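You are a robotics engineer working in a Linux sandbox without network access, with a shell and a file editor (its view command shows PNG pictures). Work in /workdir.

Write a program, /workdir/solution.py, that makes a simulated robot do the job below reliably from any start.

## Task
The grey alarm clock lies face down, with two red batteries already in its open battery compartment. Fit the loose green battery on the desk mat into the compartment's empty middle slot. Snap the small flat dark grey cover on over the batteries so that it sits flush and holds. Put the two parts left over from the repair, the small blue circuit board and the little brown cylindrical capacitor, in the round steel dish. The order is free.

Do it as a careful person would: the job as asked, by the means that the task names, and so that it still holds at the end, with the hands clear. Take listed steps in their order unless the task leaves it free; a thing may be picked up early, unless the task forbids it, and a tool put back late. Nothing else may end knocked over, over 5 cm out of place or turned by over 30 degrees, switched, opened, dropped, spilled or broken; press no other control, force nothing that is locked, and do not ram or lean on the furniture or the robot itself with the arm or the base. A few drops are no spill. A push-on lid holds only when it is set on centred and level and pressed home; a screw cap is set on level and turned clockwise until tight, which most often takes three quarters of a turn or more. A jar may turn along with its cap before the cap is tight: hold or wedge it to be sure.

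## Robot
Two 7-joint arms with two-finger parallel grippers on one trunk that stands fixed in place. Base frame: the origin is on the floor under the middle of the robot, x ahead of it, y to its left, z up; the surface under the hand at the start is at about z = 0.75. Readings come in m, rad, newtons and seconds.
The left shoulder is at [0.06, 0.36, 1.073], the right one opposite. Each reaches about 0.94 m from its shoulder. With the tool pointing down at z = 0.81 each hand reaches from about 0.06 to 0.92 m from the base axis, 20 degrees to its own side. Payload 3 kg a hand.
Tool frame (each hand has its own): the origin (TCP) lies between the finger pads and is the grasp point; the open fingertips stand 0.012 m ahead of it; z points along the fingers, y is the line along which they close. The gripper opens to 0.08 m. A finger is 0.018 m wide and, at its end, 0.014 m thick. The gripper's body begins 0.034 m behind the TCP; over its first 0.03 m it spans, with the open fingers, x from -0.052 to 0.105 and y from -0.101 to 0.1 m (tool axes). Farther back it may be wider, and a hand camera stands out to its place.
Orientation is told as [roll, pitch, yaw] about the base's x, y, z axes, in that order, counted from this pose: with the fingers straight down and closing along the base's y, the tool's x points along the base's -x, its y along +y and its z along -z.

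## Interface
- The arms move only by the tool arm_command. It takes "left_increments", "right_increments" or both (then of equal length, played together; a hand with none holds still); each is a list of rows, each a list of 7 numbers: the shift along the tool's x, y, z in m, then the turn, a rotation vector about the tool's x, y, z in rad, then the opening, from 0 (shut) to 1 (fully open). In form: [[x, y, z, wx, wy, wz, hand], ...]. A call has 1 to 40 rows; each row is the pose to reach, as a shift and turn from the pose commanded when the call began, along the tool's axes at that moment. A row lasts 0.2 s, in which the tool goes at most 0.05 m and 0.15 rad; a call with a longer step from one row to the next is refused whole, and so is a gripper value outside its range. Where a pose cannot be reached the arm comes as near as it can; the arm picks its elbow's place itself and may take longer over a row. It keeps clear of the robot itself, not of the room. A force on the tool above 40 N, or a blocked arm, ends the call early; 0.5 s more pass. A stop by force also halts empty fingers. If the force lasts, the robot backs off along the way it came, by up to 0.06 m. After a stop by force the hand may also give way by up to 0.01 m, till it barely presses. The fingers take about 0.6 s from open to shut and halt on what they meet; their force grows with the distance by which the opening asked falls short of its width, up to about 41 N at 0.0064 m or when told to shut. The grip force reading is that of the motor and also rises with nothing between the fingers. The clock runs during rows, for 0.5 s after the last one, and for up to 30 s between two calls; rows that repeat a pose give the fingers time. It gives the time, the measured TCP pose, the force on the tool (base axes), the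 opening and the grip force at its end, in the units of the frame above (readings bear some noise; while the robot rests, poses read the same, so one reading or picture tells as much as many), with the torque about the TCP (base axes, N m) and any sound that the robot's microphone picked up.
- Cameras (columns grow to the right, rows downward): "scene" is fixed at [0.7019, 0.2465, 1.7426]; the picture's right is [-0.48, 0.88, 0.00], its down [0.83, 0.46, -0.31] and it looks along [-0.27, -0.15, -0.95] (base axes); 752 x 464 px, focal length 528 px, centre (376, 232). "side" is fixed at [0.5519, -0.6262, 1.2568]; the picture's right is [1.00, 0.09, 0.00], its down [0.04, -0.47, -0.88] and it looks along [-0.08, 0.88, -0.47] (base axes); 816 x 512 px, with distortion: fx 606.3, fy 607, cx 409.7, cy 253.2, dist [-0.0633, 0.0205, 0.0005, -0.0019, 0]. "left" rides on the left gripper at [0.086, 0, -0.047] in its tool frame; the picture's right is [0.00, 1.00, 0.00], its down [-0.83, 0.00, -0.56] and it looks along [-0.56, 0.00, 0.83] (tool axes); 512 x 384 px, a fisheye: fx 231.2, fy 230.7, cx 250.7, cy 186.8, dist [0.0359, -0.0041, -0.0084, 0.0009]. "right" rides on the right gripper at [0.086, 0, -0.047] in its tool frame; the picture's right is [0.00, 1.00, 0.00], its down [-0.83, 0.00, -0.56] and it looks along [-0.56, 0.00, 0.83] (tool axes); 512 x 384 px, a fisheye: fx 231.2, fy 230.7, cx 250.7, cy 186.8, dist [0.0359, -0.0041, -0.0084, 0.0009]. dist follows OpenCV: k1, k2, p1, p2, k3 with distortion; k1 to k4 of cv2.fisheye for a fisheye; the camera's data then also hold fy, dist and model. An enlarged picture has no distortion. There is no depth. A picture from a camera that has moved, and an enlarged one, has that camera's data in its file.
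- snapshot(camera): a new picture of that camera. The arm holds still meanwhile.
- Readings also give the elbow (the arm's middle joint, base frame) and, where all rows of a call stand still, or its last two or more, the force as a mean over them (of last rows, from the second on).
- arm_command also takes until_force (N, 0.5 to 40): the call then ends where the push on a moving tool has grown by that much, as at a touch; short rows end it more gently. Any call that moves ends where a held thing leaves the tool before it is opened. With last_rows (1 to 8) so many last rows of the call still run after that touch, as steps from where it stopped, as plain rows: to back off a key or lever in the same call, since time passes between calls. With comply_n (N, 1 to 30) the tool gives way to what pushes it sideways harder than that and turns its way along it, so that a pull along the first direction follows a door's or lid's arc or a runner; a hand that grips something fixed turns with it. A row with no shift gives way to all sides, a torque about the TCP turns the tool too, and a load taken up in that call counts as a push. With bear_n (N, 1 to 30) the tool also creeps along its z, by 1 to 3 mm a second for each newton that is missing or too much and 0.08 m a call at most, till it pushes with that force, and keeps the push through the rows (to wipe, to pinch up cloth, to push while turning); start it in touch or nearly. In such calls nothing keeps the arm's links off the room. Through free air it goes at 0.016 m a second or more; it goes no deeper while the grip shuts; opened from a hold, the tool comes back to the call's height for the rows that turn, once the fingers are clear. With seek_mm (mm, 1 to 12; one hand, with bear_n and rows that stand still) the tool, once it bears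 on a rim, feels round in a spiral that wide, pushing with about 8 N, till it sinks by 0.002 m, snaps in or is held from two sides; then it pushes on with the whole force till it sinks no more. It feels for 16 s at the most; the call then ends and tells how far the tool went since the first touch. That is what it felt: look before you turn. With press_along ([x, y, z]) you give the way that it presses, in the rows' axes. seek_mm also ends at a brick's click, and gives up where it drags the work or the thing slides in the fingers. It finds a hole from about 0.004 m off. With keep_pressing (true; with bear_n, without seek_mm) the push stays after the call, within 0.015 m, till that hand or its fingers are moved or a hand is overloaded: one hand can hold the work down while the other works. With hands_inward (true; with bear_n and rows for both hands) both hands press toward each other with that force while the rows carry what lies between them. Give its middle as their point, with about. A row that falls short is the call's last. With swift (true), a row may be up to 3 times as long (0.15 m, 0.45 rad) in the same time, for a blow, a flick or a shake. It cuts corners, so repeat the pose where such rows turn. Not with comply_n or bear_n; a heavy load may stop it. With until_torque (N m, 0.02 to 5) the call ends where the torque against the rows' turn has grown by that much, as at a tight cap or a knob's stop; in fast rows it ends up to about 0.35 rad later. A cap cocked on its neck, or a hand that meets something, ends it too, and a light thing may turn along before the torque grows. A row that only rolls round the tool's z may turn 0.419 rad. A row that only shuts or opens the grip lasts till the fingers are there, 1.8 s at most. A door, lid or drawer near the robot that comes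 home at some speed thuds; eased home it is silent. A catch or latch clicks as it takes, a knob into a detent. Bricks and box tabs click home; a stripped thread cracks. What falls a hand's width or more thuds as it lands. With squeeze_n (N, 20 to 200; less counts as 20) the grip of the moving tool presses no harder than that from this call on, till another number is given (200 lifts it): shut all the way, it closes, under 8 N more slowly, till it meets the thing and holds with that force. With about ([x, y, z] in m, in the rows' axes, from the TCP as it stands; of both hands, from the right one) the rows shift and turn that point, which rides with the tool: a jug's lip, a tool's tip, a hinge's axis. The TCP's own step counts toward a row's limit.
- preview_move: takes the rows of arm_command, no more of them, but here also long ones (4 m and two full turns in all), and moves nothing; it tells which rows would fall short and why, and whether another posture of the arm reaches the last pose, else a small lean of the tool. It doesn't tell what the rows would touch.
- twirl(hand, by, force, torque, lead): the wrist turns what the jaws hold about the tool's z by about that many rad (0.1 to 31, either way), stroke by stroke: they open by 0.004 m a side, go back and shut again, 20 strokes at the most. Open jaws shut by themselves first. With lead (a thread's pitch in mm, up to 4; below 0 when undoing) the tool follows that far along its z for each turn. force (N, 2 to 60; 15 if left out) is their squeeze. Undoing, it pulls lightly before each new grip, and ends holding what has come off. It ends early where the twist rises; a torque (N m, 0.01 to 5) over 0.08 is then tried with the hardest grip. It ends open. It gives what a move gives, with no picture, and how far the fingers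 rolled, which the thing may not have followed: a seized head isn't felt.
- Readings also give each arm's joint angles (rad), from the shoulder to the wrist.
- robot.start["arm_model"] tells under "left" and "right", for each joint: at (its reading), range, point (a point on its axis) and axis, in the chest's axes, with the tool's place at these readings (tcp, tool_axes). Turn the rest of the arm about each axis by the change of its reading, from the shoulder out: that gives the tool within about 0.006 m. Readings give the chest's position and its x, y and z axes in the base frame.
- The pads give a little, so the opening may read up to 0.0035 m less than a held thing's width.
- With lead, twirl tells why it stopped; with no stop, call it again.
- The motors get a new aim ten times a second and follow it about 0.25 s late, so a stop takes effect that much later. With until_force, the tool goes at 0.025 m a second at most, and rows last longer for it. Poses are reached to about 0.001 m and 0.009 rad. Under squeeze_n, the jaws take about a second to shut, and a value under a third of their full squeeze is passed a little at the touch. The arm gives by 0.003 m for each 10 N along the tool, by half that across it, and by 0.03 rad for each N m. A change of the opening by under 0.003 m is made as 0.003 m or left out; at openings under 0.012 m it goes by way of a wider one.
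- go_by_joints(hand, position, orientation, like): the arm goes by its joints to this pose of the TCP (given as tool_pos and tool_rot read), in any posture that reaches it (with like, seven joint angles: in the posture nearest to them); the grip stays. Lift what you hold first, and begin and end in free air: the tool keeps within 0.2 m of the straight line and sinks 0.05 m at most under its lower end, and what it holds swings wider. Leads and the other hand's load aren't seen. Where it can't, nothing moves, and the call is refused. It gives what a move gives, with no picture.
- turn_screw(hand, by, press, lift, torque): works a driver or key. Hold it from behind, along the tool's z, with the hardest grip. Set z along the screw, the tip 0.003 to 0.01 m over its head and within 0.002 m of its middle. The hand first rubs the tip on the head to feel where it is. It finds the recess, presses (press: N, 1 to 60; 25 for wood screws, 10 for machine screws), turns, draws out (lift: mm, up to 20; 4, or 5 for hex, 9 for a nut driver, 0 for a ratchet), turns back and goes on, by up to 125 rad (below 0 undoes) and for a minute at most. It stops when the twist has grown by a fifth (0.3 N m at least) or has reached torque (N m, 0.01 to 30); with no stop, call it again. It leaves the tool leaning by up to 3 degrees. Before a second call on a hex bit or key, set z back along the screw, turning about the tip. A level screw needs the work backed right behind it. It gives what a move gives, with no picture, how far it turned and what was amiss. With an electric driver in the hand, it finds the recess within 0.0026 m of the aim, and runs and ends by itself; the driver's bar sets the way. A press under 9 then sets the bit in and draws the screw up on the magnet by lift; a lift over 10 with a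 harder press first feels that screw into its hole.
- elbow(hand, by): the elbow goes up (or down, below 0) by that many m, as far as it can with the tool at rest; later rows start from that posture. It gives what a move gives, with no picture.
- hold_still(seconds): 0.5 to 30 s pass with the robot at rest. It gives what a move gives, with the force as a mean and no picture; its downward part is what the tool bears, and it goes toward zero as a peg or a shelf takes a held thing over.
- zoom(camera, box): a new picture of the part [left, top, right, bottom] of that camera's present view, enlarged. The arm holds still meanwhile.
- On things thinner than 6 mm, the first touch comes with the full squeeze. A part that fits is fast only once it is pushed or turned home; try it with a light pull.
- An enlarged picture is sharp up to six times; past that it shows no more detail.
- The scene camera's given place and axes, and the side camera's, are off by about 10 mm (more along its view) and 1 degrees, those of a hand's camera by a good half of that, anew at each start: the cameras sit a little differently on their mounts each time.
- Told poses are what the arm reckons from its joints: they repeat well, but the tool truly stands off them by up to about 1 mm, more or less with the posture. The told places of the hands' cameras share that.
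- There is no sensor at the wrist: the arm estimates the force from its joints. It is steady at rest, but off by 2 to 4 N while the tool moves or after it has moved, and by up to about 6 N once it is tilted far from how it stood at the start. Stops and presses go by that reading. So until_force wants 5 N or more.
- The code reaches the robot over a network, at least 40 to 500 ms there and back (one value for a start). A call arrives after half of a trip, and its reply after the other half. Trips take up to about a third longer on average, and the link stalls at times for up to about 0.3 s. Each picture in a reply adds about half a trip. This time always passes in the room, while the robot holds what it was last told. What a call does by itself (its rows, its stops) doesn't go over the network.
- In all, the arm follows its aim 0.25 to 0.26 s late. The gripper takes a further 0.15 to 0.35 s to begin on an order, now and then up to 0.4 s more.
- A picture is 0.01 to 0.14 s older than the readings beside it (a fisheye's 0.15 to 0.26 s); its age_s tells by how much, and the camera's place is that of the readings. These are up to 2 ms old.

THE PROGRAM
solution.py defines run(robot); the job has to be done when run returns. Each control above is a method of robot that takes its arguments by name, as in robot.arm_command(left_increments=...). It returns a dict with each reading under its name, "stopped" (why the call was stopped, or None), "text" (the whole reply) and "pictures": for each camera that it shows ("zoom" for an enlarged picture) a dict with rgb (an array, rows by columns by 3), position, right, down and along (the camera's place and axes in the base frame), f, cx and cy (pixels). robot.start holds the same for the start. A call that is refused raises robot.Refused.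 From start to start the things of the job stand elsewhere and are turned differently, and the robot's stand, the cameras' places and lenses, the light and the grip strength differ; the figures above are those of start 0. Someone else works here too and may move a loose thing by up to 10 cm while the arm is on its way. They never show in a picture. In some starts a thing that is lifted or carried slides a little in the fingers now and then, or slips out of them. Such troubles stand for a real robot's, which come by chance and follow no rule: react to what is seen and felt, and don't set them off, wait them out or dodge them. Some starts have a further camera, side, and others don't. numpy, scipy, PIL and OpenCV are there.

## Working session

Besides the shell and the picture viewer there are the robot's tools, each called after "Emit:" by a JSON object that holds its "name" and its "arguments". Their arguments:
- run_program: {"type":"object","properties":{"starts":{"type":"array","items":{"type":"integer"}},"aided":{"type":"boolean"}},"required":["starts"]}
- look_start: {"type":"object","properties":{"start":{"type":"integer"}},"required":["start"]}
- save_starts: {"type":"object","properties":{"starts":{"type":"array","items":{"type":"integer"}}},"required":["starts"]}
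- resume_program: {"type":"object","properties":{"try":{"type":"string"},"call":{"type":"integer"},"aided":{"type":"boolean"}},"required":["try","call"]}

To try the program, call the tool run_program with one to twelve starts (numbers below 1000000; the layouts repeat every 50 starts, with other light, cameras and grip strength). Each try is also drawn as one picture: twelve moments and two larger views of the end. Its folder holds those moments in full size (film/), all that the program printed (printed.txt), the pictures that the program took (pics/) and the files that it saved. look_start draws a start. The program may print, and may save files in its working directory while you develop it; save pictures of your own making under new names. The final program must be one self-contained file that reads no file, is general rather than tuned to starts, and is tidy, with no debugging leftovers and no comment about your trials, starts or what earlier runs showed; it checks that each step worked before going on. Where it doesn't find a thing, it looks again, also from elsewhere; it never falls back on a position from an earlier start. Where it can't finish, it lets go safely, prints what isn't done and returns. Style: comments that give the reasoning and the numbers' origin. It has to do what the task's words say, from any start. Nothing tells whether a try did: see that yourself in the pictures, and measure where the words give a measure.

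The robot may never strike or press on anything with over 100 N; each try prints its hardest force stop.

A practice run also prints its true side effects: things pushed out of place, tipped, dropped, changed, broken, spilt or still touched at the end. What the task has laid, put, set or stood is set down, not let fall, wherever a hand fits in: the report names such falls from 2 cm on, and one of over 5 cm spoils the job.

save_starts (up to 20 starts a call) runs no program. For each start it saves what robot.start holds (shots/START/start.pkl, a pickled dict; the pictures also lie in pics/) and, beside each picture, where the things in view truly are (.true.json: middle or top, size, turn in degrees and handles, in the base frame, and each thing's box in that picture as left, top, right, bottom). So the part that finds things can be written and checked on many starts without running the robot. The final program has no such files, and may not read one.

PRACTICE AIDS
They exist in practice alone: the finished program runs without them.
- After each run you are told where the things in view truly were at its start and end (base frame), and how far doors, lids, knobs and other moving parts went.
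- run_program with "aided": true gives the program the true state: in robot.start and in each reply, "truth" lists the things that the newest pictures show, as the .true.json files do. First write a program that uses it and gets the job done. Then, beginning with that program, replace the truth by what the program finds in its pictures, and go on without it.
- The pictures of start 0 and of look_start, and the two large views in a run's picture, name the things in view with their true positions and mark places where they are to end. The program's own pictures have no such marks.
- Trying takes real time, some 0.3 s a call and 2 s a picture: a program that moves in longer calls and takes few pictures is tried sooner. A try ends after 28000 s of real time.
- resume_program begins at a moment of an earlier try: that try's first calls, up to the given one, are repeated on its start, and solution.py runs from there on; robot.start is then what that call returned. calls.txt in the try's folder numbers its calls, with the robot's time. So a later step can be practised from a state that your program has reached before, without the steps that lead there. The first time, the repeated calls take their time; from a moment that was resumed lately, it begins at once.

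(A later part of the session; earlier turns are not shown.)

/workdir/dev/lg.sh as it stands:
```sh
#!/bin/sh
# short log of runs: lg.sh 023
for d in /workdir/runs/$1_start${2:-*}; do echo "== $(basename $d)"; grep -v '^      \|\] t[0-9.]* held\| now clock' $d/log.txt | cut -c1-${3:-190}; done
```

Emit:
{"name": "run_program", "arguments": {"starts": [0,2,9,34,49], "aided": true}}

```text
start 0: the program ran to its end; ended at 545 s after 355 calls; force stops 0; side effects: spare board was dropped, not set down; salvaged circuit board was let fall 8 cm into its place; picture: runs/023_start0/film.png
truly, at the start (base frame, m): small battery middle [0.48, 0.022, 0.758], turned 84.0 degrees; centre clock battery slot top [0.603, 0.275, 0.779], turned -95.0 degrees; alarm clock middle [0.605, 0.296, 0.772], turned -95.0 degrees; salvaged circuit board middle [0.534, -0.113, 0.757], turned 132.0 degrees; steel parts dish middle [0.702, -0.04, 0.774], turned -86.0 degrees; capacitor middle [0.453, 0.037, 0.759], turned -89.0 degrees; test lead plug middle [0.486, 0.34, 0.787], turned -5.0 degrees; range dial middle [0.481, 0.375, 0.783], turned to 135.0 degrees (shut 0.0, open 270.0); test lead plug middle [0.485, 0.326, 0.787], turned -5.0 degrees; space key middle [0.667, 0.375, 0.782], slid to -0.0 (shut 0.0, open 0.004); alt key middle [0.669, 0.447, 0.782], slid to -0.0 (shut 0.0, open 0.004); v key middle [0.687, 0.396, 0.782], slid to -0.0 (shut 0.0, open 0.004); c key middle [0.688, 0.415, 0.782], slid to -0.0 (shut 0.0, open 0.004); sys key middle [0.67, 0.47, 0.782], slid to -0.0 (shut 0.0, open 0.004); menu mouse button middle [0.585, 0.094, 0.775], slid to -0.0 (shut 0.0, open 0.001); b key middle [0.686, 0.377, 0.782], slid to -0.0 (shut 0.0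, open 0.004)
truly, at the end (base frame, m): small battery middle [0.605, 0.281, 0.784], turned -94.0 degrees; centre clock battery slot top [0.604, 0.281, 0.779], turned -94.0 degrees; alarm clock middle [0.606, 0.302, 0.772], turned -94.0 degrees; salvaged circuit board middle [0.733, -0.036, 0.771], turned 96.0 degrees; steel parts dish middle [0.702, -0.04, 0.774], turned -86.0 degrees; capacitor middle [0.689, -0.042, 0.773], turned -170.0 degrees; range dial middle [0.481, 0.375, 0.783], turned to 135.0 degrees (shut 0.0, open 270.0); test lead plug middle [0.486, 0.34, 0.787], turned -5.0 degrees; multimeter middle [0.481, 0.379, 0.766], turned -5.0 degrees; test lead plug middle [0.485, 0.326, 0.787], turned -5.0 degrees; fine brush middle [0.536, 0.555, 0.756], turned -22.0 degrees; test probe middle [0.557, 0.371, 0.759], turned -88.0 degrees; ribbon cable middle [0.568, 0.302, 0.778], its own corners [[0.564, 0.31, 0.762], [0.565, 0.293, 0.762], [0.578, 0.293, 0.788], [0.579, 0.31, 0.788]], 49% lying open; sys key middle [0.67, 0.47, 0.782], slid to -0.0 (shut 0.0, open 0.004); ctrl key middle [0.671, 0.494, 0.782], slid to -0.0 (shut 0.0, open 0.004); alt key middle [0.669, 0.447, 0.782], slid to -0.0 (shut 0.0, open 0.004)
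truly, parts that move: range dial turns from 0 (shut) to 270 (open) degrees: 135 at the start, 135 to 135 on the way, 135 at the end; space key slides from 0 (shut) to 4 (open) mm: -0 at the start, -0 to -0 on the way, -0 at the end; alt key slides from 0 (shut) to 4 (open) mm: -0 at the start, -0 to -0 on the way, -0 at the end; v key slides from 0 (shut) to 4 (open) mm: -0 at the start, -0 to -0 on the way, -0 at the end; c key slides from 0 (shut) to 4 (open) mm: -0 at the start, -0 to -0 on the way, -0 at the end; sys key slides from 0 (shut) to 4 (open) mm: -0 at the start, -0 to -0 on the way, -0 at the end; menu mouse button slides from 0 (shut) to 1 (open) mm: -0 at the start, -0 to -0 on the way, -0 at the end; b key slides from 0 (shut) to 4 (open) mm: -0 at the start, -0 to -0 on the way, -0 at the end

start 2: the program ran to its end; ended at 370 s after 224 calls; force stops 0; side effects: none; picture: runs/023_start2/film.png
truly, at the start (base frame, m): small battery middle [0.606, -0.016, 0.758], turned -75.0 degrees; centre clock battery slot top [0.653, 0.225, 0.779], turned -95.0 degrees; alarm clock middle [0.655, 0.246, 0.772], turned -95.0 degrees; salvaged circuit board middle [0.591, -0.19, 0.757], turned -101.0 degrees; steel parts dish middle [0.73, -0.1, 0.774], turned -90.0 degrees; capacitor middle [0.621, -0.091, 0.759], turned 53.0 degrees; small battery middle [0.641, 0.227, 0.785], turned -92.0 degrees; test lead plug middle [0.536, 0.29, 0.787], turned -5.0 degrees; test lead plug middle [0.535, 0.276, 0.787], turned -5.0 degrees; ribbon cable middle [0.617, 0.246, 0.777], its own corners [[0.614, 0.254, 0.762], [0.614, 0.237, 0.762], [0.627, 0.237, 0.788], [0.628, 0.254, 0.788]], 53% lying open; small battery middle [0.664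, 0.224, 0.785], turned -92.0 degrees; range dial middle [0.531, 0.325, 0.783], turned to 135.0 degrees (shut 0.0, open 270.0); second alt key middle [0.715, 0.254, 0.782], slid to -0.0 (shut 0.0, open 0.004); space key middle [0.717, 0.325, 0.782], slid to -0.0 (shut 0.0, open 0.004); ribbon end tab middle [0.612, 0.245, 0.762], turned -90.0 degrees; fn key middle [0.714, 0.23, 0.782], slid to -0.0 (shut 0.0, open 0.004)
truly, at the end (base frame, m): small battery middle [0.653, 0.223, 0.784], turned -95.0 degrees; centre clock battery slot top [0.654, 0.223, 0.779], turned -95.0 degrees; alarm clock middle [0.656, 0.244, 0.772], turned -95.0 degrees; salvaged circuit board middle [0.748, -0.098, 0.771], turned 96.0 degrees; steel parts dish middle [0.73, -0.1, 0.774], turned -90.0 degrees; capacitor middle [0.702, -0.095, 0.773], turned -84.0 degrees; range dial middle [0.531, 0.325, 0.783], turned to 135.0 degrees (shut 0.0, open 270.0); fine brush middle [0.586, 0.505, 0.756], turned -22.0 degrees; multimeter middle [0.531, 0.329, 0.766], turned -5.0 degrees; test lead plug middle [0.536, 0.29, 0.787], turned -5.0 degrees; test lead plug middle [0.535, 0.276, 0.787], turned -5.0 degrees; phone middle [0.573, 0.649, 0.758], turned -70.0 degrees; phone charger middle [0.547, 0.739, 0.818], turned -90.0 degrees; test probe middle [0.607, 0.321, 0.759], turned -88.0 degrees; travel adaptor middle [0.499, 0.736, 0.798], turned -90.0 degrees; test lead middle [0.475, 0.399, 0.694]
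truly, parts that move: range dial turns from 0 (shut) to 270 (open) degrees: 135 at the start, 135 to 135 on the way, 135 at the end; second alt key slides from 0 (shut) to 4 (open) mm: -0 at the start, -0 to -0 on the way, -0 at the end; space key slides from 0 (shut) to 4 (open) mm: -0 at the start, -0 to -0 on the way, -0 at the end; fn key slides from 0 (shut) to 4 (open) mm: -0 at the start, -0 to -0 on the way, -0 at the end; menu mouse button slides from 0 (shut) to 1 (open) mm: -0 at the start, -0 to -0 on the way, -0 at the end; scroll wheel turns from 0 (shut) to 360 (open) degrees: -0 at the start, -0 to -0 on the way, -0 at the end; keypad enter key slides from 0 (shut) to 4 (open) mm: -0 at the start, -0 to -0 on the way, -0 at the end; main mouse button slides from 0 (shut) to 1 (open) mm: -0 at the start, -0 to -0 on the way, -0 at the end

start 9: the program ran to its end; ended at 536 s after 326 calls; force stops 0; side effects: capacitor was let fall 4 cm into its place; picture: runs/023_start9/film.png
truly, at the start (base frame, m): small battery middle [0.436, -0.028, 0.758], turned 52.0 degrees; centre clock battery slot top [0.553, 0.225, 0.779], turned -95.0 degrees; alarm clock middle [0.555, 0.246, 0.772], turned -95.0 degrees; salvaged circuit board middle [0.376, -0.131, 0.757], turned 157.0 degrees; steel parts dish middle [0.63, -0.1, 0.774], turned -90.0 degrees; capacitor middle [0.529, -0.051, 0.759], turned -81.0 degrees; test lead plug middle [0.436, 0.29, 0.787], turned -5.0 degrees; test lead plug middle [0.435, 0.276, 0.787], turned -5.0 degrees; range dial middle [0.431, 0.325, 0.783], turned to 135.0 degrees (shut 0.0, open 270.0); monitor power button middle [0.87, -0.027, 0.963], slid to -0.0 (shut 0.0, open 0.002);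 multimeter middle [0.431, 0.329, 0.766], turned -5.0 degrees; ribbon cable middle [0.517, 0.246, 0.777], its own corners [[0.514, 0.254, 0.762], [0.514, 0.237, 0.762], [0.527, 0.237, 0.788], [0.528, 0.254, 0.788]], 53% lying open; small battery middle [0.541, 0.227, 0.785], turned -92.0 degrees; test probe middle [0.507, 0.321, 0.759], turned -88.0 degrees; small battery middle [0.564, 0.224, 0.785], turned -92.0 degrees; space key middle [0.617, 0.325, 0.782], slid to -0.0 (shut 0.0, open 0.004)
truly, at the end (base frame, m): small battery middle [0.56, 0.224, 0.784], turned -92.0 degrees; centre clock battery slot top [0.56, 0.224, 0.779], turned -92.0 degrees; alarm clock middle [0.561, 0.244, 0.772], turned -92.0 degrees; salvaged circuit board middle [0.648, -0.099, 0.771], turned 100.0 degrees; steel parts dish middle [0.63, -0.1, 0.774], turned -90.0 degrees; capacitor middle [0.581, -0.056, 0.759], turned -125.0 degrees; computer power button middle [0.655, -0.503, 1.121], slid to -0.0 (shut 0.0, open 0.002); fine brush middle [0.486, 0.505, 0.756], turned -22.0 degrees; range dial middle [0.431, 0.325, 0.783], turned to 135.0 degrees (shut 0.0, open 270.0); ctrl key middle [0.621, 0.444, 0.782], slid to -0.0 (shut 0.0, open 0.004); multimeter middle [0.431, 0.329, 0.766], turned -5.0 degrees; sys key middle [0.62, 0.42, 0.782], slid to -0.0 (shut 0.0, open 0.004); test lead plug middle [0.436, 0.29, 0.787], turned -5.0 degrees; alt key middle [0.619, 0.397, 0.782], slid to -0.0 (shut 0.0, open 0.004); shift key middle [0.64, 0.434, 0.782], slid to -0.0 (shut 0.0, open 0.004); test probe middle [0.507, 0.321, 0.759], turned -88.0 degrees
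truly, parts that move: range dial turns from 0 (shut) to 270 (open) degrees: 135 at the start, 135 to 135 on the way, 135 at the end; monitor power button slides from 0 (shut) to 2 (open) mm: -0 at the start, -0 to -0 on the way, -0 at the end; space key slides from 0 (shut) to 4 (open) mm: -0 at the start, -0 to -0 on the way, -0 at the end; ctrl key slides from 0 (shut) to 4 (open) mm: -0 at the start, -0 to -0 on the way, -0 at the end; sys key slides from 0 (shut) to 4 (open) mm: -0 at the start, -0 to -0 on the way, -0 at the end; alt key slides from 0 (shut) to 4 (open) mm: -0 at the start, -0 to -0 on the way, -0 at the end; shift key slides from 0 (shut) to 4 (open) mm: -0 at the start, -0 to -0 on the way, -0 at the end; keypad enter key slides from 0 (shut) to 4 (open) mm: -0 at the start, -0 to -0 on the way, -0 at the end

start 34: the program ran to its end; ended at 414 s after 266 calls; force stops 0; side effects: none; picture: runs/023_start34/film.png
truly, at the start (base frame, m): small battery middle [0.581, -0.099, 0.758], turned -80.0 degrees; centre clock battery slot top [0.603, 0.175, 0.779], turned -95.0 degrees; alarm clock middle [0.605, 0.196, 0.772], turned -95.0 degrees; salvaged circuit board middle [0.54, -0.205, 0.757], turned -131.0 degrees; steel parts dish middle [0.68, -0.15, 0.774], turned -90.0 degrees; capacitor middle [0.525, -0.057, 0.759], turned 61.0 degrees; test lead plug middle [0.486, 0.24, 0.787], turned -5.0 degrees; range dial middle [0.481, 0.275, 0.783], turned to 135.0 degrees (shut 0.0, open 270.0); test lead plug middle [0.485, 0.226, 0.787], turned -5.0 degrees; multimeter middle [0.481, 0.279, 0.766], turned -5.0 degrees; ribbon cable middle [0.567, 0.196, 0.777], its own corners [[0.564, 0.204, 0.762],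 [0.564, 0.187, 0.762], [0.577, 0.187, 0.788], [0.578, 0.204, 0.788]], 53% lying open; test probe middle [0.557, 0.271, 0.759], turned -88.0 degrees; small battery middle [0.591, 0.177, 0.785], turned -92.0 degrees; clock circuit board middle [0.549, 0.189, 0.757], turned -90.0 degrees; small battery middle [0.614, 0.174, 0.785], turned -92.0 degrees; space key middle [0.667, 0.275, 0.782], slid to -0.0 (shut 0.0, open 0.004)
truly, at the end (base frame, m): small battery middle [0.603, 0.171, 0.784], turned -95.0 degrees; centre clock battery slot top [0.603, 0.171, 0.779], turned -95.0 degrees; alarm clock middle [0.605, 0.191, 0.772], turned -95.0 degrees; salvaged circuit board middle [0.697, -0.149, 0.771], turned 94.0 degrees; steel parts dish middle [0.68, -0.15, 0.774], turned -90.0 degrees; capacitor middle [0.654, -0.141, 0.773], turned -86.0 degrees; fine brush middle [0.536, 0.455, 0.756], turned -22.0 degrees; phone charger middle [0.497, 0.689, 0.818], turned -90.0 degrees; phone middle [0.523, 0.599, 0.758], turned -70.0 degrees; lamp adaptor middle [0.531, 0.689, 0.822], turned -90.0 degrees; travel adaptor middle [0.449, 0.686, 0.798], turned -90.0 degrees; range dial middle [0.481, 0.275, 0.783], turned to 135.0 degrees (shut 0.0, open 270.0); lamp lead middle [0.576, 0.685, 0.812]; multimeter middle [0.481, 0.279, 0.766], turned -5.0 degrees; test lead plug middle [0.486, 0.24, 0.787], turned -5.0 degrees; ctrl key middle [0.671, 0.394, 0.782], slid to -0.0 (shut 0.0, open 0.004)
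truly, parts that move: range dial turns from 0 (shut) to 270 (open) degrees: 135 at the start, 135 to 135 on the way, 135 at the end; space key slides from 0 (shut) to 4 (open) mm: -0 at the start, -0 to -0 on the way, -0 at the end; menu mouse button slides from 0 (shut) to 1 (open) mm: -0 at the start, -0 to -0 on the way, -0 at the end; scroll wheel turns from 0 (shut) to 360 (open) degrees: -0 at the start, -0 to -0 on the way, -0 at the end; keypad enter key slides from 0 (shut) to 4 (open) mm: -0 at the start, -0 to -0 on the way, -0 at the end; keypad period key slides from 0 (shut) to 4 (open) mm: -0 at the start, -0 to -0 on the way, -0 at the end; main mouse button slides from 0 (shut) to 1 (open) mm: -0 at the start, -0 to -0 on the way, -0 at the end; monitor power button slides from 0 (shut) to 2 (open) mm: -0 at the start, -0 to -0 on the way, -0 at the end

start 49: the program ran to its end; ended at 344 s after 226 calls; force stops 0; side effects: none; picture: runs/023_start49/film.png
truly, at the start (base frame, m): small battery middle [0.518, -0.059, 0.758], turned -95.0 degrees; centre clock battery slot top [0.603, 0.275, 0.779], turned -95.0 degrees; alarm clock middle [0.605, 0.296, 0.772], turned -95.0 degrees; salvaged circuit board middle [0.483, -0.12, 0.757], turned -6.0 degrees; steel parts dish middle [0.691, -0.083, 0.774], turned 20.0 degrees; capacitor middle [0.483, -0.053, 0.759], turned -70.0 degrees; test lead plug middle [0.486, 0.34, 0.787], turned -5.0 degrees; test lead plug middle [0.485, 0.326, 0.787], turned -5.0 degrees; range dial middle [0.481, 0.375, 0.783], turned to 135.0 degrees (shut 0.0, open 270.0); multimeter middle [0.481, 0.379, 0.766], turned -5.0 degrees; ribbon cable middle [0.567, 0.296, 0.777], its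 own corners [[0.564, 0.304, 0.762], [0.564, 0.287, 0.762], [0.577, 0.287, 0.788], [0.578, 0.304, 0.788]], 53% lying open; small battery middle [0.591, 0.277, 0.785], turned -92.0 degrees; test probe middle [0.557, 0.371, 0.759], turned -88.0 degrees; small battery middle [0.614, 0.274, 0.785], turned -92.0 degrees; menu mouse button middle [0.585, 0.094, 0.775], slid to -0.0 (shut 0.0, open 0.001); computer mouse middle [0.547, 0.111, 0.773], turned -91.0 degrees
truly, at the end (base frame, m): small battery middle [0.606, 0.278, 0.784], turned -93.0 degrees; centre clock battery slot top [0.606, 0.278, 0.779], turned -93.0 degrees; alarm clock middle [0.607, 0.299, 0.772], turned -93.0 degrees; salvaged circuit board middle [0.71, -0.079, 0.771], turned -81.0 degrees; steel parts dish middle [0.691, -0.083, 0.774], turned 20.0 degrees; capacitor middle [0.665, -0.082, 0.773], turned -81.0 degrees; range dial middle [0.481, 0.375, 0.783], turned to 135.0 degrees (shut 0.0, open 270.0); test lead plug middle [0.486, 0.34, 0.787], turned -5.0 degrees; multimeter middle [0.481, 0.379, 0.766], turned -5.0 degrees; test lead plug middle [0.485, 0.326, 0.787], turned -5.0 degrees; fine brush middle [0.536, 0.555, 0.756], turned -22.0 degrees; test probe middle [0.557, 0.371, 0.759], turned -88.0 degrees; sys key middle [0.67, 0.47, 0.782], slid to -0.0 (shut 0.0, open 0.004); computer power button middle [0.705, -0.453, 1.121], slid to -0.0 (shut 0.0, open 0.002); ctrl key middle [0.671, 0.494, 0.782], slid to -0.0 (shut 0.0, open 0.004); ribbon cable middle [0.569, 0.298, 0.778], its own corners [[0.566, 0.307, 0.762], [0.567, 0.29, 0.762], [0.579, 0.289, 0.788], [0.58, 0.306, 0.788]], 53% lying open
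truly, parts that move: range dial turns from 0 (shut) to 270 (open) degrees: 135 at the start, 135 to 135 on the way, 135 at the end; menu mouse button slides from 0 (shut) to 1 (open) mm: -0 at the start, -0 to -0 on the way, -0 at the end; scroll wheel turns from 0 (shut) to 360 (open) degrees: -0 at the start, -0 to -0 on the way, -0 at the end; sys key slides from 0 (shut) to 4 (open) mm: -0 at the start, -0 to -0 on the way, -0 at the end; ctrl key slides from 0 (shut) to 4 (open) mm: -0 at the start, -0 to -0 on the way, -0 at the end; keypad plus key slides from 0 (shut) to 4 (open) mm: -0 at the start, -0 to -0 on the way, -0 at the end; keypad minus key slides from 0 (shut) to 4 (open) mm: -0 at the start, -0 to -0 on the way, -0 at the end; computer power button slides from 0 (shut) to 2 (open) mm: -0 at the start, -0 to -0 on the way, -0 at the end
```

```bash
cd /workdir && for s in 0 9; do dev/lg.sh 023 $s 170 | grep -v "height\|   battery\|press"; done
```

```text
== 023_start0
[27]    grasp capacitor Grasp(pos=array([0.4531, 0.0283, 0.759 ]), yaw=np.float64(3.1528281359561605), opening=np.float64(0.06700000000000002), plain=False) 0.01040875638
    [34] t48.7 now bat [0.483, 0.022, 0.758] 74.0 0 [0.753, 0.763] from [0.48, 0.022, 0.758] pick<put_in_dish
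    [34] t48.7 JUMP cap [0.479, 0.046, 0.759] -117.0 0 [0.753, 0.765] from [0.453, 0.037, 0.759] pick<put_in_dish
[35] SETBACK the capacitor is not in the dish : the fingers missed the capacitor
[45]    grasp capacitor Grasp(pos=array([0.4755, 0.0382, 0.759 ]), yaw=np.float64(2.6599290112012905), opening=np.float64(0.06700000000000002), plain=False) -0.0043493629
[57]    dish floor 0.7754
    [59] t90.9 SLID cap [ 1.4  9.  15.5 89.9 16.  15.8 24.1] [0.741, -0.091, 0.918] [0.91, 0.926] look<close_look<locate<put_in_dish
    [61] t92.7 SLID cap [  1.8   9.   15.5 -89.8   1.    0.   24.1] [0.688, -0.042, 0.8] [0.794, 0.807] settle<put_in_dish
[64]    dish floor 0.7767
[71]    dish floor 0.7764
[74] SETBACK the capacitor is not in the dish : the dish's floor was not where it was seen
[88]    grasp capacitor Grasp(pos=array([0.4739, 0.0387, 0.759 ]), yaw=np.float64(2.6599290112012905), opening=np.float64(0.06700000000000002), plain=False) -0.0022396463
[99]    dish floor 0.7675
[107] DONE: not the capacitor is not in the dish
[114]    grasp circuit board Grasp(pos=array([ 0.5342, -0.1126,  0.755 ]), yaw=np.float64(2.3123202428138345), opening=np.float64(0.038000000000000075), plain=True) 0.051
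    [122] t192.8 JUMP pcb [0.544, -0.104, 0.757] 132.0 0 [0.753, 0.761] from [0.534, -0.113, 0.757] pick<put_in_dish
[123] SETBACK the circuit board is not in the dish : the fingers missed the circuit board
[133]    grasp circuit board Grasp(pos=array([ 0.5441, -0.1048,  0.755 ]), yaw=np.float64(2.3097163370580094), opening=np.float64(0.038000000000000034), plain=True) 0.040
[145]    dish floor 0.7789
    [147] t228.1 SLID pcb [ 0.7 -0.2 12.8  0.4 15.  16.3 30.9] [0.735, -0.095, 0.921] [0.912, 0.93] look<close_look<locate<put_in_dish
[152]    dish floor 0.7789
    [153] t236.9 JUMP pcb [0.733, -0.036, 0.771] 96.0 0 [0.767, 0.775] from [0.72, -0.036, 0.778] rise<look<close_look<locate<put_in_dish
    [153] ODD rise<look<close_look<locate<put_in_dish ['heard: thud', 'stopped in row 2 (right hand): the held thing left the tool; the commanded pose is now the measured
[153] SETBACK the circuit board is not in the dish : stopped in row 2 (right hand): the held thing left the tool; the commanded pose is now the measured one
[160] DONE: not the circuit board is not in the dish
[191]    grasp battery Grasp(pos=array([0.4858, 0.0319, 0.7582]), yaw=np.float64(1.293414117667421), opening=np.float64(0.01650000000000005), plain=True) 0.1 0.7582532577
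[211]    grasp battery Grasp(pos=array([0.4726, 0.0238, 0.7582]), yaw=np.float64(1.668049535291491), opening=np.float64(0.01650000000000005), plain=True) 0.1 0.7580764898
[231]    grasp battery Grasp(pos=array([0.4726, 0.0233, 0.7582]), yaw=np.float64(1.669242481657035), opening=np.float64(0.016500000000000053), plain=True) 0.1 0.753
    [241] t370.6 SLID bat [-9.8  0.3  9.   0.2  3.   0.1  9. ] [0.593, 0.251, 0.806] [0.8, 0.812] lay_battery<fit_battery
    [247] t378.0 now bat [0.601, 0.268, 0.791] -96.0 19 [0.779, 0.803] from [0.601, 0.269, 0.795] set_opening<release<lay_battery<fit_battery
    [257] t392.2 now bat [0.603, 0.271, 0.791] -94.0 20 [0.779, 0.804] from [0.601, 0.268, 0.791] pinch<fit_battery
    [258] t393.6 now bat [0.603, 0.274, 0.791] -93.0 20 [0.779, 0.803] from [0.603, 0.271, 0.791] pinch<fit_battery
    [259] t395.0 now bat [0.603, 0.278, 0.791] -93.0 20 [0.779, 0.804] from [0.603, 0.274, 0.791] pinch<fit_battery
    [261] t397.9 now bat [0.603, 0.275, 0.791] -91.0 18 [0.779, 0.803] from [0.603, 0.278, 0.791] pinch<fit_battery
    [278] t422.9 now bat [0.605, 0.279, 0.79] -92.0 15 [0.779, 0.8] from [0.603, 0.275, 0.791] pinch<fit_battery
    [296] t449.6 now bat [0.605, 0.279, 0.788] -92.0 10 [0.779, 0.797] from [0.605, 0.281, 0.79] pinch<fit_battery
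    [299] t453.9 now bat [0.606, 0.283, 0.787] -95.0 14 [0.779, 0.796] from [0.605, 0.279, 0.788] pinch<fit_battery
    [302] t458.1 now bat [0.604, 0.281, 0.786] -95.0 12 [0.779, 0.794] from [0.606, 0.283, 0.787] pinch<fit_battery
[313] DONE: not the battery is not fitted
[318]    grasp cover Grasp(pos=array([0.5997, 0.4694, 0.754 ]), yaw=np.float64(1.562069680534925), opening=np.float64(0.04600000000000009), plain=True) 0.1 0.753
[331]    cover touch 0.7935
[336]    cover [ 0.0004 -0.0004] -0.712261199951209 0.40732133388519287 0.7926921144692651
    [348] ODD fit_cover<_run_code ['heard: snap']
[348]    snap True 29 [-5.7 -0.8 24.1] 0.7952 0.7936
[350]    after 0.794
[354] DONE: not the cover is not on
calls 355 pics 71 t 544.9 cpu 19
== 023_start9
[27]    grasp capacitor Grasp(pos=array([ 0.5281, -0.0535,  0.759 ]), yaw=np.float64(1.7145349871516888), opening=np.float64(0.018000000000000092), plain=False) 0.0028910
    [36] t49.0 JUMP cap [0.539, -0.061, 0.759] -105.0 0 [0.753, 0.765] from [0.528, -0.052, 0.803] settle<put_in_dish
    [36] ODD settle<put_in_dish ['stopped in row 5 (right hand): the held thing left the tool; the commanded pose is now the measured one']
[36] SETBACK the capacitor is not in the dish : stopped in row 5 (right hand): the held thing left the tool; the commanded pose is now the measured one
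[44]    grasp capacitor Grasp(pos=array([ 0.5358, -0.0693,  0.759 ]), yaw=np.float64(2.869446751797631), opening=np.float64(0.06700000000000003), plain=False) 0.015261739
    [51] t73.0 JUMP cap [0.581, -0.056, 0.759] -125.0 0 [0.753, 0.765] from [0.539, -0.061, 0.759] pick<put_in_dish
[52] SETBACK the capacitor is not in the dish : the fingers missed the capacitor
[81] SETBACK the capacitor is not in the dish : the capacitor is nowhere to be seen
[88]    grasp circuit board Grasp(pos=array([ 0.3758, -0.1307,  0.755 ]), yaw=np.float64(2.741113812556675), opening=np.float64(0.03800000000000001), plain=True) 0.1 0.75
    [98] t142.9 SLID pcb [ 0.2  0.4 11.7 -0.1  0.  -0.4 31. ] [0.648, -0.098, 0.805] [0.801, 0.809] settle<put_in_dish
[101]    dish floor 0.7701
[108] DONE: not the circuit board is not in the dish
[138]    grasp battery Grasp(pos=array([ 0.4436, -0.0198,  0.7582]), yaw=np.float64(0.9056936158895182), opening=np.float64(0.01650000000000003), plain=True) 0.0858194158
    [148] t226.8 SLID bat [11.3 -0.6 11.6 -0.1 10.   0.1  9. ] [0.553, 0.224, 0.804] [0.795, 0.812] lay_battery<fit_battery
    [153] t233.3 now bat [0.553, 0.219, 0.791] -96.0 18 [0.779, 0.803] from [0.553, 0.221, 0.794] set_opening<release<lay_battery<fit_battery
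    [164] t250.4 now bat [0.554, 0.224, 0.791] -101.0 18 [0.779, 0.803] from [0.553, 0.219, 0.791] pinch<fit_battery
    [165] t251.8 now bat [0.554, 0.227, 0.791] -101.0 17 [0.779, 0.802] from [0.554, 0.224, 0.791] pinch<fit_battery
    [167] t254.8 now bat [0.555, 0.224, 0.79] -101.0 15 [0.779, 0.8] from [0.554, 0.227, 0.791] pinch<fit_battery
    [185] t282.0 now bat [0.556, 0.228, 0.789] -102.0 14 [0.779, 0.8] from [0.555, 0.224, 0.79] pinch<fit_battery
    [205] t312.9 now bat [0.56, 0.225, 0.786] -92.0 8 [0.779, 0.793] from [0.556, 0.228, 0.789] pinch<fit_battery
[219] DONE: not the battery is not fitted
[224]    grasp cover Grasp(pos=array([0.5512, 0.4189, 0.7538]), yaw=np.float64(1.5620696805349248), opening=np.float64(0.04600000000000008), plain=True) 0.1 0.753
    [234] t366.8 now bat [0.558, 0.224, 0.784] -93.0 8 [0.779, 0.79] from [0.56, 0.225, 0.786] settle<fit_cover
    [234] t366.8 JUMP cov [0.559, 0.224, 0.795] -93.0 0 [0.793, 0.797] from [0.551, 0.42, 0.805] settle<fit_cover
    [234] ODD settle<fit_cover ['stopped in row 7 (left hand): the held thing left the tool; the commanded pose is now the measured one']
[234] SETBACK the cover is not on : stopped in row 7 (left hand): the held thing left the tool; the commanded pose is now the measured one
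[254]    grasp cover Grasp(pos=array([0.5592, 0.2234, 0.795 ]), yaw=np.float64(1.5097098029750953), opening=np.float64(0.04600000000000009), plain=True) 0.1 0.753
[260]    grasp cover Grasp(pos=array([0.5592, 0.2234, 0.795 ]), yaw=np.float64(3.080506129769992), opening=np.float64(0.06280000000000001), plain=False) 0.1 0.753
[266]    grasp cover Grasp(pos=array([0.5592, 0.2234, 0.795 ]), yaw=np.float64(1.8587756533739612), opening=np.float64(0.0565388675920349), plain=False) 0.1 0.753
[272]    grasp cover Grasp(pos=array([0.5592, 0.2234, 0.795 ]), yaw=np.float64(1.1606439525762293), opening=np.float64(0.05653886759203495), plain=False) 0.1 0.753
[278] SETBACK the cover is not on : the fingers find no room round the cover
[324] SETBACK the cover is not on : the cover is nowhere to be seen
calls 326 pics 86 t 535.7 cpu 59
```

```bash
cd /workdir; ls; ls src dev runs | head -100; wc -l src/*.py; cat src/core.py
```

```text
dev
pics
runs
shots
solution.py
src
start0
tmp
dev:
base.py
cal1.py
collect.py
ds.py
e1.py
e10.py
e11.py
e12.py
e13.py
e14.py
e15.py
e2.py
e3.py
e4.py
e5.py
e6.py
e7.py
e8.py
e9.py
ev.py
geo.py
lg.sh
logwrap.py
map.py
mk.sh
mont.py
summ.py

runs:
004_start0
005_start0
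006_start0
007_start0
008_start0
009_start0
010_start0
011_start0
012_start0
013_start0
014_start0
015_start0
016_start0
017_start0
018_start1
018_start2
019_start1
019_start2
020_start53
020_start54
020_start55
020_start56
020_start57
020_start58
020_start59
020_start60
021_start0
021_start1
021_start2
022_start0
023_start0
023_start2
023_start34
023_start49
023_start9

src:
core.py
head.py
job.py
see.py
  270 src/core.py
    0 src/head.py
  380 src/job.py
  208 src/see.py
  858 total
from collections import namedtuple
from itertools import combinations

import cv2
import numpy as np
from scipy.optimize import least_squares
from scipy.spatial.transform import Rotation

rad = np.radians
UP = np.array([0.0, 0.0, 1.0])

# The robot (metres), from its data sheet and the joints in its arm model.
TIP = 0.012                # the fingertips stand this far ahead of the TCP
WRIST = 0.207              # and the wrist this far behind it
WRIST_REACH = 0.76         # from the shoulder, a little short of the stretched arm
TURN = rad(150)            # the wrist's range to either side, less a margin
STIFFNESS = 2200           # N/m with which the arm bears down when sent below a surface
FULL_OPENING = 0.08
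SHOULDER = {"left": np.array([0.06, 0.36, 1.073]), "right": np.array([0.06, -0.36, 1.073])}
PARK = {"left": (0.45, 0.48, 1.05), "right": (0.36, -0.48, 1.08)}

# Heights: the mat lies 3 mm thick on the desk; nothing on it is taller than 43 mm, the jug beside it 133 mm.
MAT_Z = 0.753
CARRY_Z = MAT_Z + 0.051 + TIP    # low, so that what slips out has not far to fall
TRAVEL_Z = MAT_Z + 0.112         # the gripper's body, 34 mm above the TCP, clears the jug


def heading(angle):
    """Level unit vector at this angle from the base's x."""
    return np.array([np.cos(angle), np.sin(angle), 0.0])


def wrap(angle, about=0.0, period=2 * np.pi):
    """The angle that is equal modulo period and lies nearest to about."""
    return about + (angle - about + period / 2) % period - period / 2


def at_height(point, z):
    return np.array([point[0], point[1], z])


def tool_axes(yaw, pitch=0.0, roll=0.0):
    """The tool's axes as columns; with all angles zero the fingers point straight down."""
    return Rotation.from_euler("xyz", [roll, pitch, yaw]).as_matrix() @ np.diag([-1.0, 1.0, -1.0])


class View:
    """An enlarged (hence undistorted) picture with the pose of its camera."""

    def __init__(self, rgb, position, axes, f, centre):
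        self.rgb, self.position, self.axes, self.f, self.centre = rgb, position, axes, f, centre

    @classmethod
    def of(cls, picture):
        axes = np.stack([picture[k] for k in ("right", "down", "along")], axis=1)
        return cls(picture["rgb"], np.array(picture["position"]), Rotation.from_matrix(axes).as_matrix(),
                   picture["f"], np.array([picture["cx"], picture["cy"]]))

    def corrected(self, error):
        """The same picture, its camera shifted by error[:3] and turned by error[3:] in its own axes."""
        turn = Rotation.from_rotvec(error[3:]).as_matrix()
        return View(self.rgb, self.position + self.axes @ error[:3], self.axes @ turn, self.f, self.centre)

    def project(self, points):
        local = (points - self.position) @ self.axes
        return self.centre + self.f * local[..., :2] / np.maximum(local[..., 2:], 1e-6)

    def on_plane(self, pixels, z):
        """Where the rays of these pixels meet the level plane at height z."""
        flat = (np.asarray(pixels, float) - self.centre) / self.f
        rays = flat @ self.axes[:, :2].T + self.axes[:, 2]
        return self.position + rays * (z - self.position[2]) / rays[..., 2:]


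class Plan:
    """A view redrawn to scale as from straight above, true for what lies at the centre's height.

    Columns run along the heading yaw and rows a quarter turn anticlockwise from it, so that angles
    in the plan are angles in the base frame less yaw.
    """

    def __init__(self, view, centre, reach, scale, yaw=0.0):
        self.centre, self.scale, self.yaw = np.array(centre, float), scale, yaw
        size = 2 * round(reach / scale) + 1
        self.middle = (size - 1) / 2
        grid = np.stack(np.meshgrid(np.arange(size), np.arange(size)), axis=-1)
        source = view.project(self.point(grid)).astype(np.float32)
        self.seen = ((source > 1) & (source < np.array(view.rgb.shape[1::-1]) - 2)).all(axis=-1)
        self.rgb = cv2.remap(view.rgb, source[..., 0], source[..., 1], cv2.INTER_LINEAR)

    def point(self, pixels):
        offset = (np.asarray(pixels, float) - self.middle) * self.scale
        return self.centre + offset @ np.array([heading(self.yaw), heading(self.yaw + np.pi / 2)])


def mount_error(views, centre):
    """How a hand camera truly sits, from views of one patch of the mat.

    The told pose is off by several millimetres, more than the slot allows. The mat's print is flat,
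    so with the right correction every feature of it falls on the same spot from every view.
    """
    sift, found = cv2.SIFT_create(1200), []
    for view in views:
        plan = Plan(view, centre, 0.11, 0.0004)
        inside = cv2.erode(plan.seen.astype(np.uint8), np.ones((15, 15)))
        keys, marks = sift.detectAndCompute(cv2.cvtColor(plan.rgb, cv2.COLOR_RGB2GRAY), inside)
        found.append((plan.point(np.reshape([k.pt for k in keys], (-1, 2))), marks))
    pairs = []
    for i, (spots, marks) in enumerate(found):
        for j, (other_spots, other_marks) in enumerate(found[:i]):
            if min(len(spots), len(other_spots)) < 12:
                continue
            near = np.linalg.norm(spots[:, None] - other_spots, axis=2) < 0.04
            best = cv2.BFMatcher().knnMatch(marks, other_marks, 2, near.astype(np.uint8))
            good = [m[0] for m in best if len(m) == 2 and m[0].distance < 0.7 * m[1].distance]
            if len(good) < 12:
                continue
            a, b = spots[[m.queryIdx for m in good]], other_spots[[m.trainIdx for m in good]]
            flat = cv2.findHomography(a[:, :2], b[:, :2], cv2.RANSAC, 0.0004)[1].ravel() > 0
            if flat.sum() >= 12:
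                keep = np.flatnonzero(flat)[::1 + flat.sum() // 60]
                pairs.append((i, j, views[i].project(a[keep]), views[j].project(b[keep])))
    if len(pairs) < 2 * len(views) - 3:
        return None

    # Unknowns, each in units of its expected size: the mount (6 mm, 0.6 degrees), the mat's height
    # (3 mm), and for each view what the arm's own reckoning is off by (0.3 mm, 1 mrad).
    unit = np.r_[[0.006] * 3, [0.01] * 3, 0.003, ([3e-4] * 3 + [1e-3] * 3) * len(views)]

    def misfit(unknowns):
        x = unknowns * unit
        true = [v.corrected(x[:6]).corrected(e) for v, e in zip(views, x[7:].reshape(-1, 6))]
        gaps = [true[j].project(true[i].on_plane(a, MAT_Z + x[6])) - b for i, j, a, b in pairs]
        return np.r_[np.concatenate(gaps).ravel() / 0.5, unknowns]

    fit = least_squares(misfit, np.zeros(len(unit)), loss="soft_l1", f_scale=1.5, max_nfev=40)
    return (fit.x * unit)[:7]


class Setback(Exception):
    """A step did not go as it should; it may be tried again."""


class Hand:
    """One arm: moves given as poses in the base frame, and looks with its camera."""

    def __init__(self, robot, side):
        self.robot, self.side, self.reply = robot, side, robot.start
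        self.pose = np.zeros(6)    # as commanded: position, yaw (not wrapped), pitch, roll
        self.pose = self.measured()
        self.opening = self.width
        self.lens = robot.start["pictures"][side]
        camera = View.of(self.lens)
        self.mount = self.axes.T @ (camera.position - self.pos), self.axes.T @ camera.axes
        self.error = np.zeros(6)

    pos = property(lambda self: self.pose[:3].copy())
    yaw = property(lambda self: self.pose[3])
    axes = property(lambda self: tool_axes(*self.pose[3:]))
    width = property(lambda self: self.reply[self.side + "_width"])
    force = property(lambda self: np.array(self.reply[self.side + "_ft_force"]))
    tip_z = property(lambda self: self.measured()[2] - TIP)

    def measured(self):
        roll, pitch, yaw = self.reply[self.side + "_tool_rot"]
        return np.r_[self.reply[self.side + "_tool_pos"], wrap(yaw, self.yaw), pitch, roll]

    def bearing(self, point):
        offset = point - SHOULDER[self.side]
        return np.arctan2(offset[1], offset[0])

    def easy_yaw(self, point):
        """The middle of the wrist's range, which spans 164 degrees to either side of it."""
        return self.bearing(point) + rad(-45 if self.side == "left" else 45)

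    def follow(self, goal, opening=None, step=0.04, hold=0, **options):
        """Go straight from the commanded pose to goal; False if a force or a slip ended the move."""
        if opening is not None:
            self.opening = opening
        way = goal - self.pose
        count = int(max(1, np.ceil(np.linalg.norm(way[:3]) / step), np.ceil(np.abs(way[3:]).sum() / 0.14)))
        poses = [self.pose + way * min(1, k / count) for k in range(1, count + hold + 1)]
        for first in range(0, len(poses), 20):    # 20 rows turn by under half a turn
            part, axes = poses[first:first + 20], self.axes
            rows = [np.r_[axes.T @ (p[:3] - self.pos),
                          Rotation.from_matrix(axes.T @ tool_axes(*p[3:])).as_rotvec(),
                          min(1.0, self.opening / FULL_OPENING)].tolist() for p in part]
            self.reply = self.robot.arm_command(**{self.side + "_increments": rows}, **options)
            self.pose = part[-1]
            if self.reply["stopped"]:
                self.pose = self.measured()
                return False
        return True

    def move(self, pos, yaw=None, pitch=0.0, roll=0.0, **options):
        """A move through free air. It starts from the measured pose, so errors do not add up."""
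        goal = np.r_[pos, self.yaw if yaw is None else yaw, pitch, roll]
        self.pose = self.measured()
        if not self.follow(goal, **options):
            raise Setback(self.reply["stopped"])

    def settle(self, pos, yaw, pitch=0.0, roll=0.0, **options):
        """A move ends up to 1 mm off; going there a second time takes that out."""
        self.move(pos, yaw, pitch, roll, **options)
        self.move(pos, yaw, pitch, roll)
        if np.linalg.norm(self.measured()[:3] - pos) > 0.003:
            raise Setback("a place is out of the arm's reach")

    def rise(self, z, **options):
        """Straight up till the TCP is at z, unless it is higher already."""
        pose = self.measured()
        if pose[2] < z - 0.002:
            self.move(at_height(pose, z), *pose[3:], **options)

    def set_opening(self, opening):
        self.follow(self.pose, opening, hold=4)

    def touch(self, z, beyond=0.007):
        """Go down till the tool bears on something, which is expected with the TCP at z.

        Rows of 2 mm keep the push under about 10 N. A stop well above z may be the drift of the force
        reading, so it counts only when it comes again at the same height.
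        """
        goal, earlier = np.r_[at_height(self.pos, z - beyond), self.pose[3:]], np.inf
        while not self.follow(goal, step=0.002, until_force=5):
            if self.pos[2] < z + 0.002 or earlier - self.pos[2] < 0.001:
                break
            earlier = self.pos[2]
        return self.measured()[2]

    def picture(self, point, radius):
        """An enlarged picture of all within radius of the point."""
        pose = self.measured()
        axes = tool_axes(*pose[3:])
        camera = View(None, pose[:3] + axes @ self.mount[0], axes @ self.mount[1], 0, 0).corrected(self.error)
        local = (point - camera.position) @ camera.axes
        off_axis = np.hypot(*local[:2])
        middle = (np.array([self.lens["cx"], self.lens["cy"]])
                  + self.lens["f"] * np.arctan2(off_axis, local[2]) * local[:2] / max(off_axis, 1e-9))
        half = self.lens["f"] * np.arctan2(radius, np.linalg.norm(local))
        middle = np.clip(middle, half + 1, np.array(self.lens["rgb"].shape[1::-1]) - half - 1)
        reply = self.robot.zoom(camera=self.side, box=np.r_[middle - half, middle + half].tolist())
        return View.of(reply["pictures"]["zoom"]).corrected(self.error)

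    def look(self, point, distance, radius, yaw, pitch=rad(16)):
        """Bring the camera over the point, as near to this yaw as the arm allows, and take a picture.

        The point lies 18 degrees off the lens's axis, on the side away from the fingers, which leaves
        them out of the picture; a pitch of 16 degrees then looks straight down on it.
        """
        sight = self.mount[0] + distance * self.mount[1] @ [0, -np.sin(rad(18)), np.cos(rad(18))]

        def strain(turn):
            wrist = point - tool_axes(turn, pitch) @ (sight + WRIST * UP)
            return max(0.0, np.linalg.norm(wrist - SHOULDER[self.side]) - WRIST_REACH), abs(turn - yaw)

        easy = self.easy_yaw(point)
        yaw = min([np.clip(yaw, easy - TURN, easy + TURN), *np.linspace(easy - TURN, easy + TURN, 31)], key=strain)
        pos = point - tool_axes(yaw, pitch) @ sight
        self.rise(min(pos[2], TRAVEL_Z))
        self.move(pos, yaw, pitch, hold=1)
        return self.picture(point, radius)

    def calibration_views(self, spot):
        # Half a turn in all shows the sideways error; other tilts and distances show the rest.
        stations = ((-90, 16, 0.15, (0.02, 0)), (-45, -12, 0.17, (0, 0)), (0, 16, 0.15, (-0.02, 0.02)),
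                    (0, 30, 0.27, (0, 0)), (45, -12, 0.17, (0, 0)), (90, 16, 0.15, (0, -0.02)))
        middle = (2 * self.bearing(spot) + self.easy_yaw(spot)) / 3
        return [self.look(spot + [*shift, 0], distance, 0.085, middle + rad(turn), rad(pitch))
                for turn, pitch, distance, shift in stations]
```

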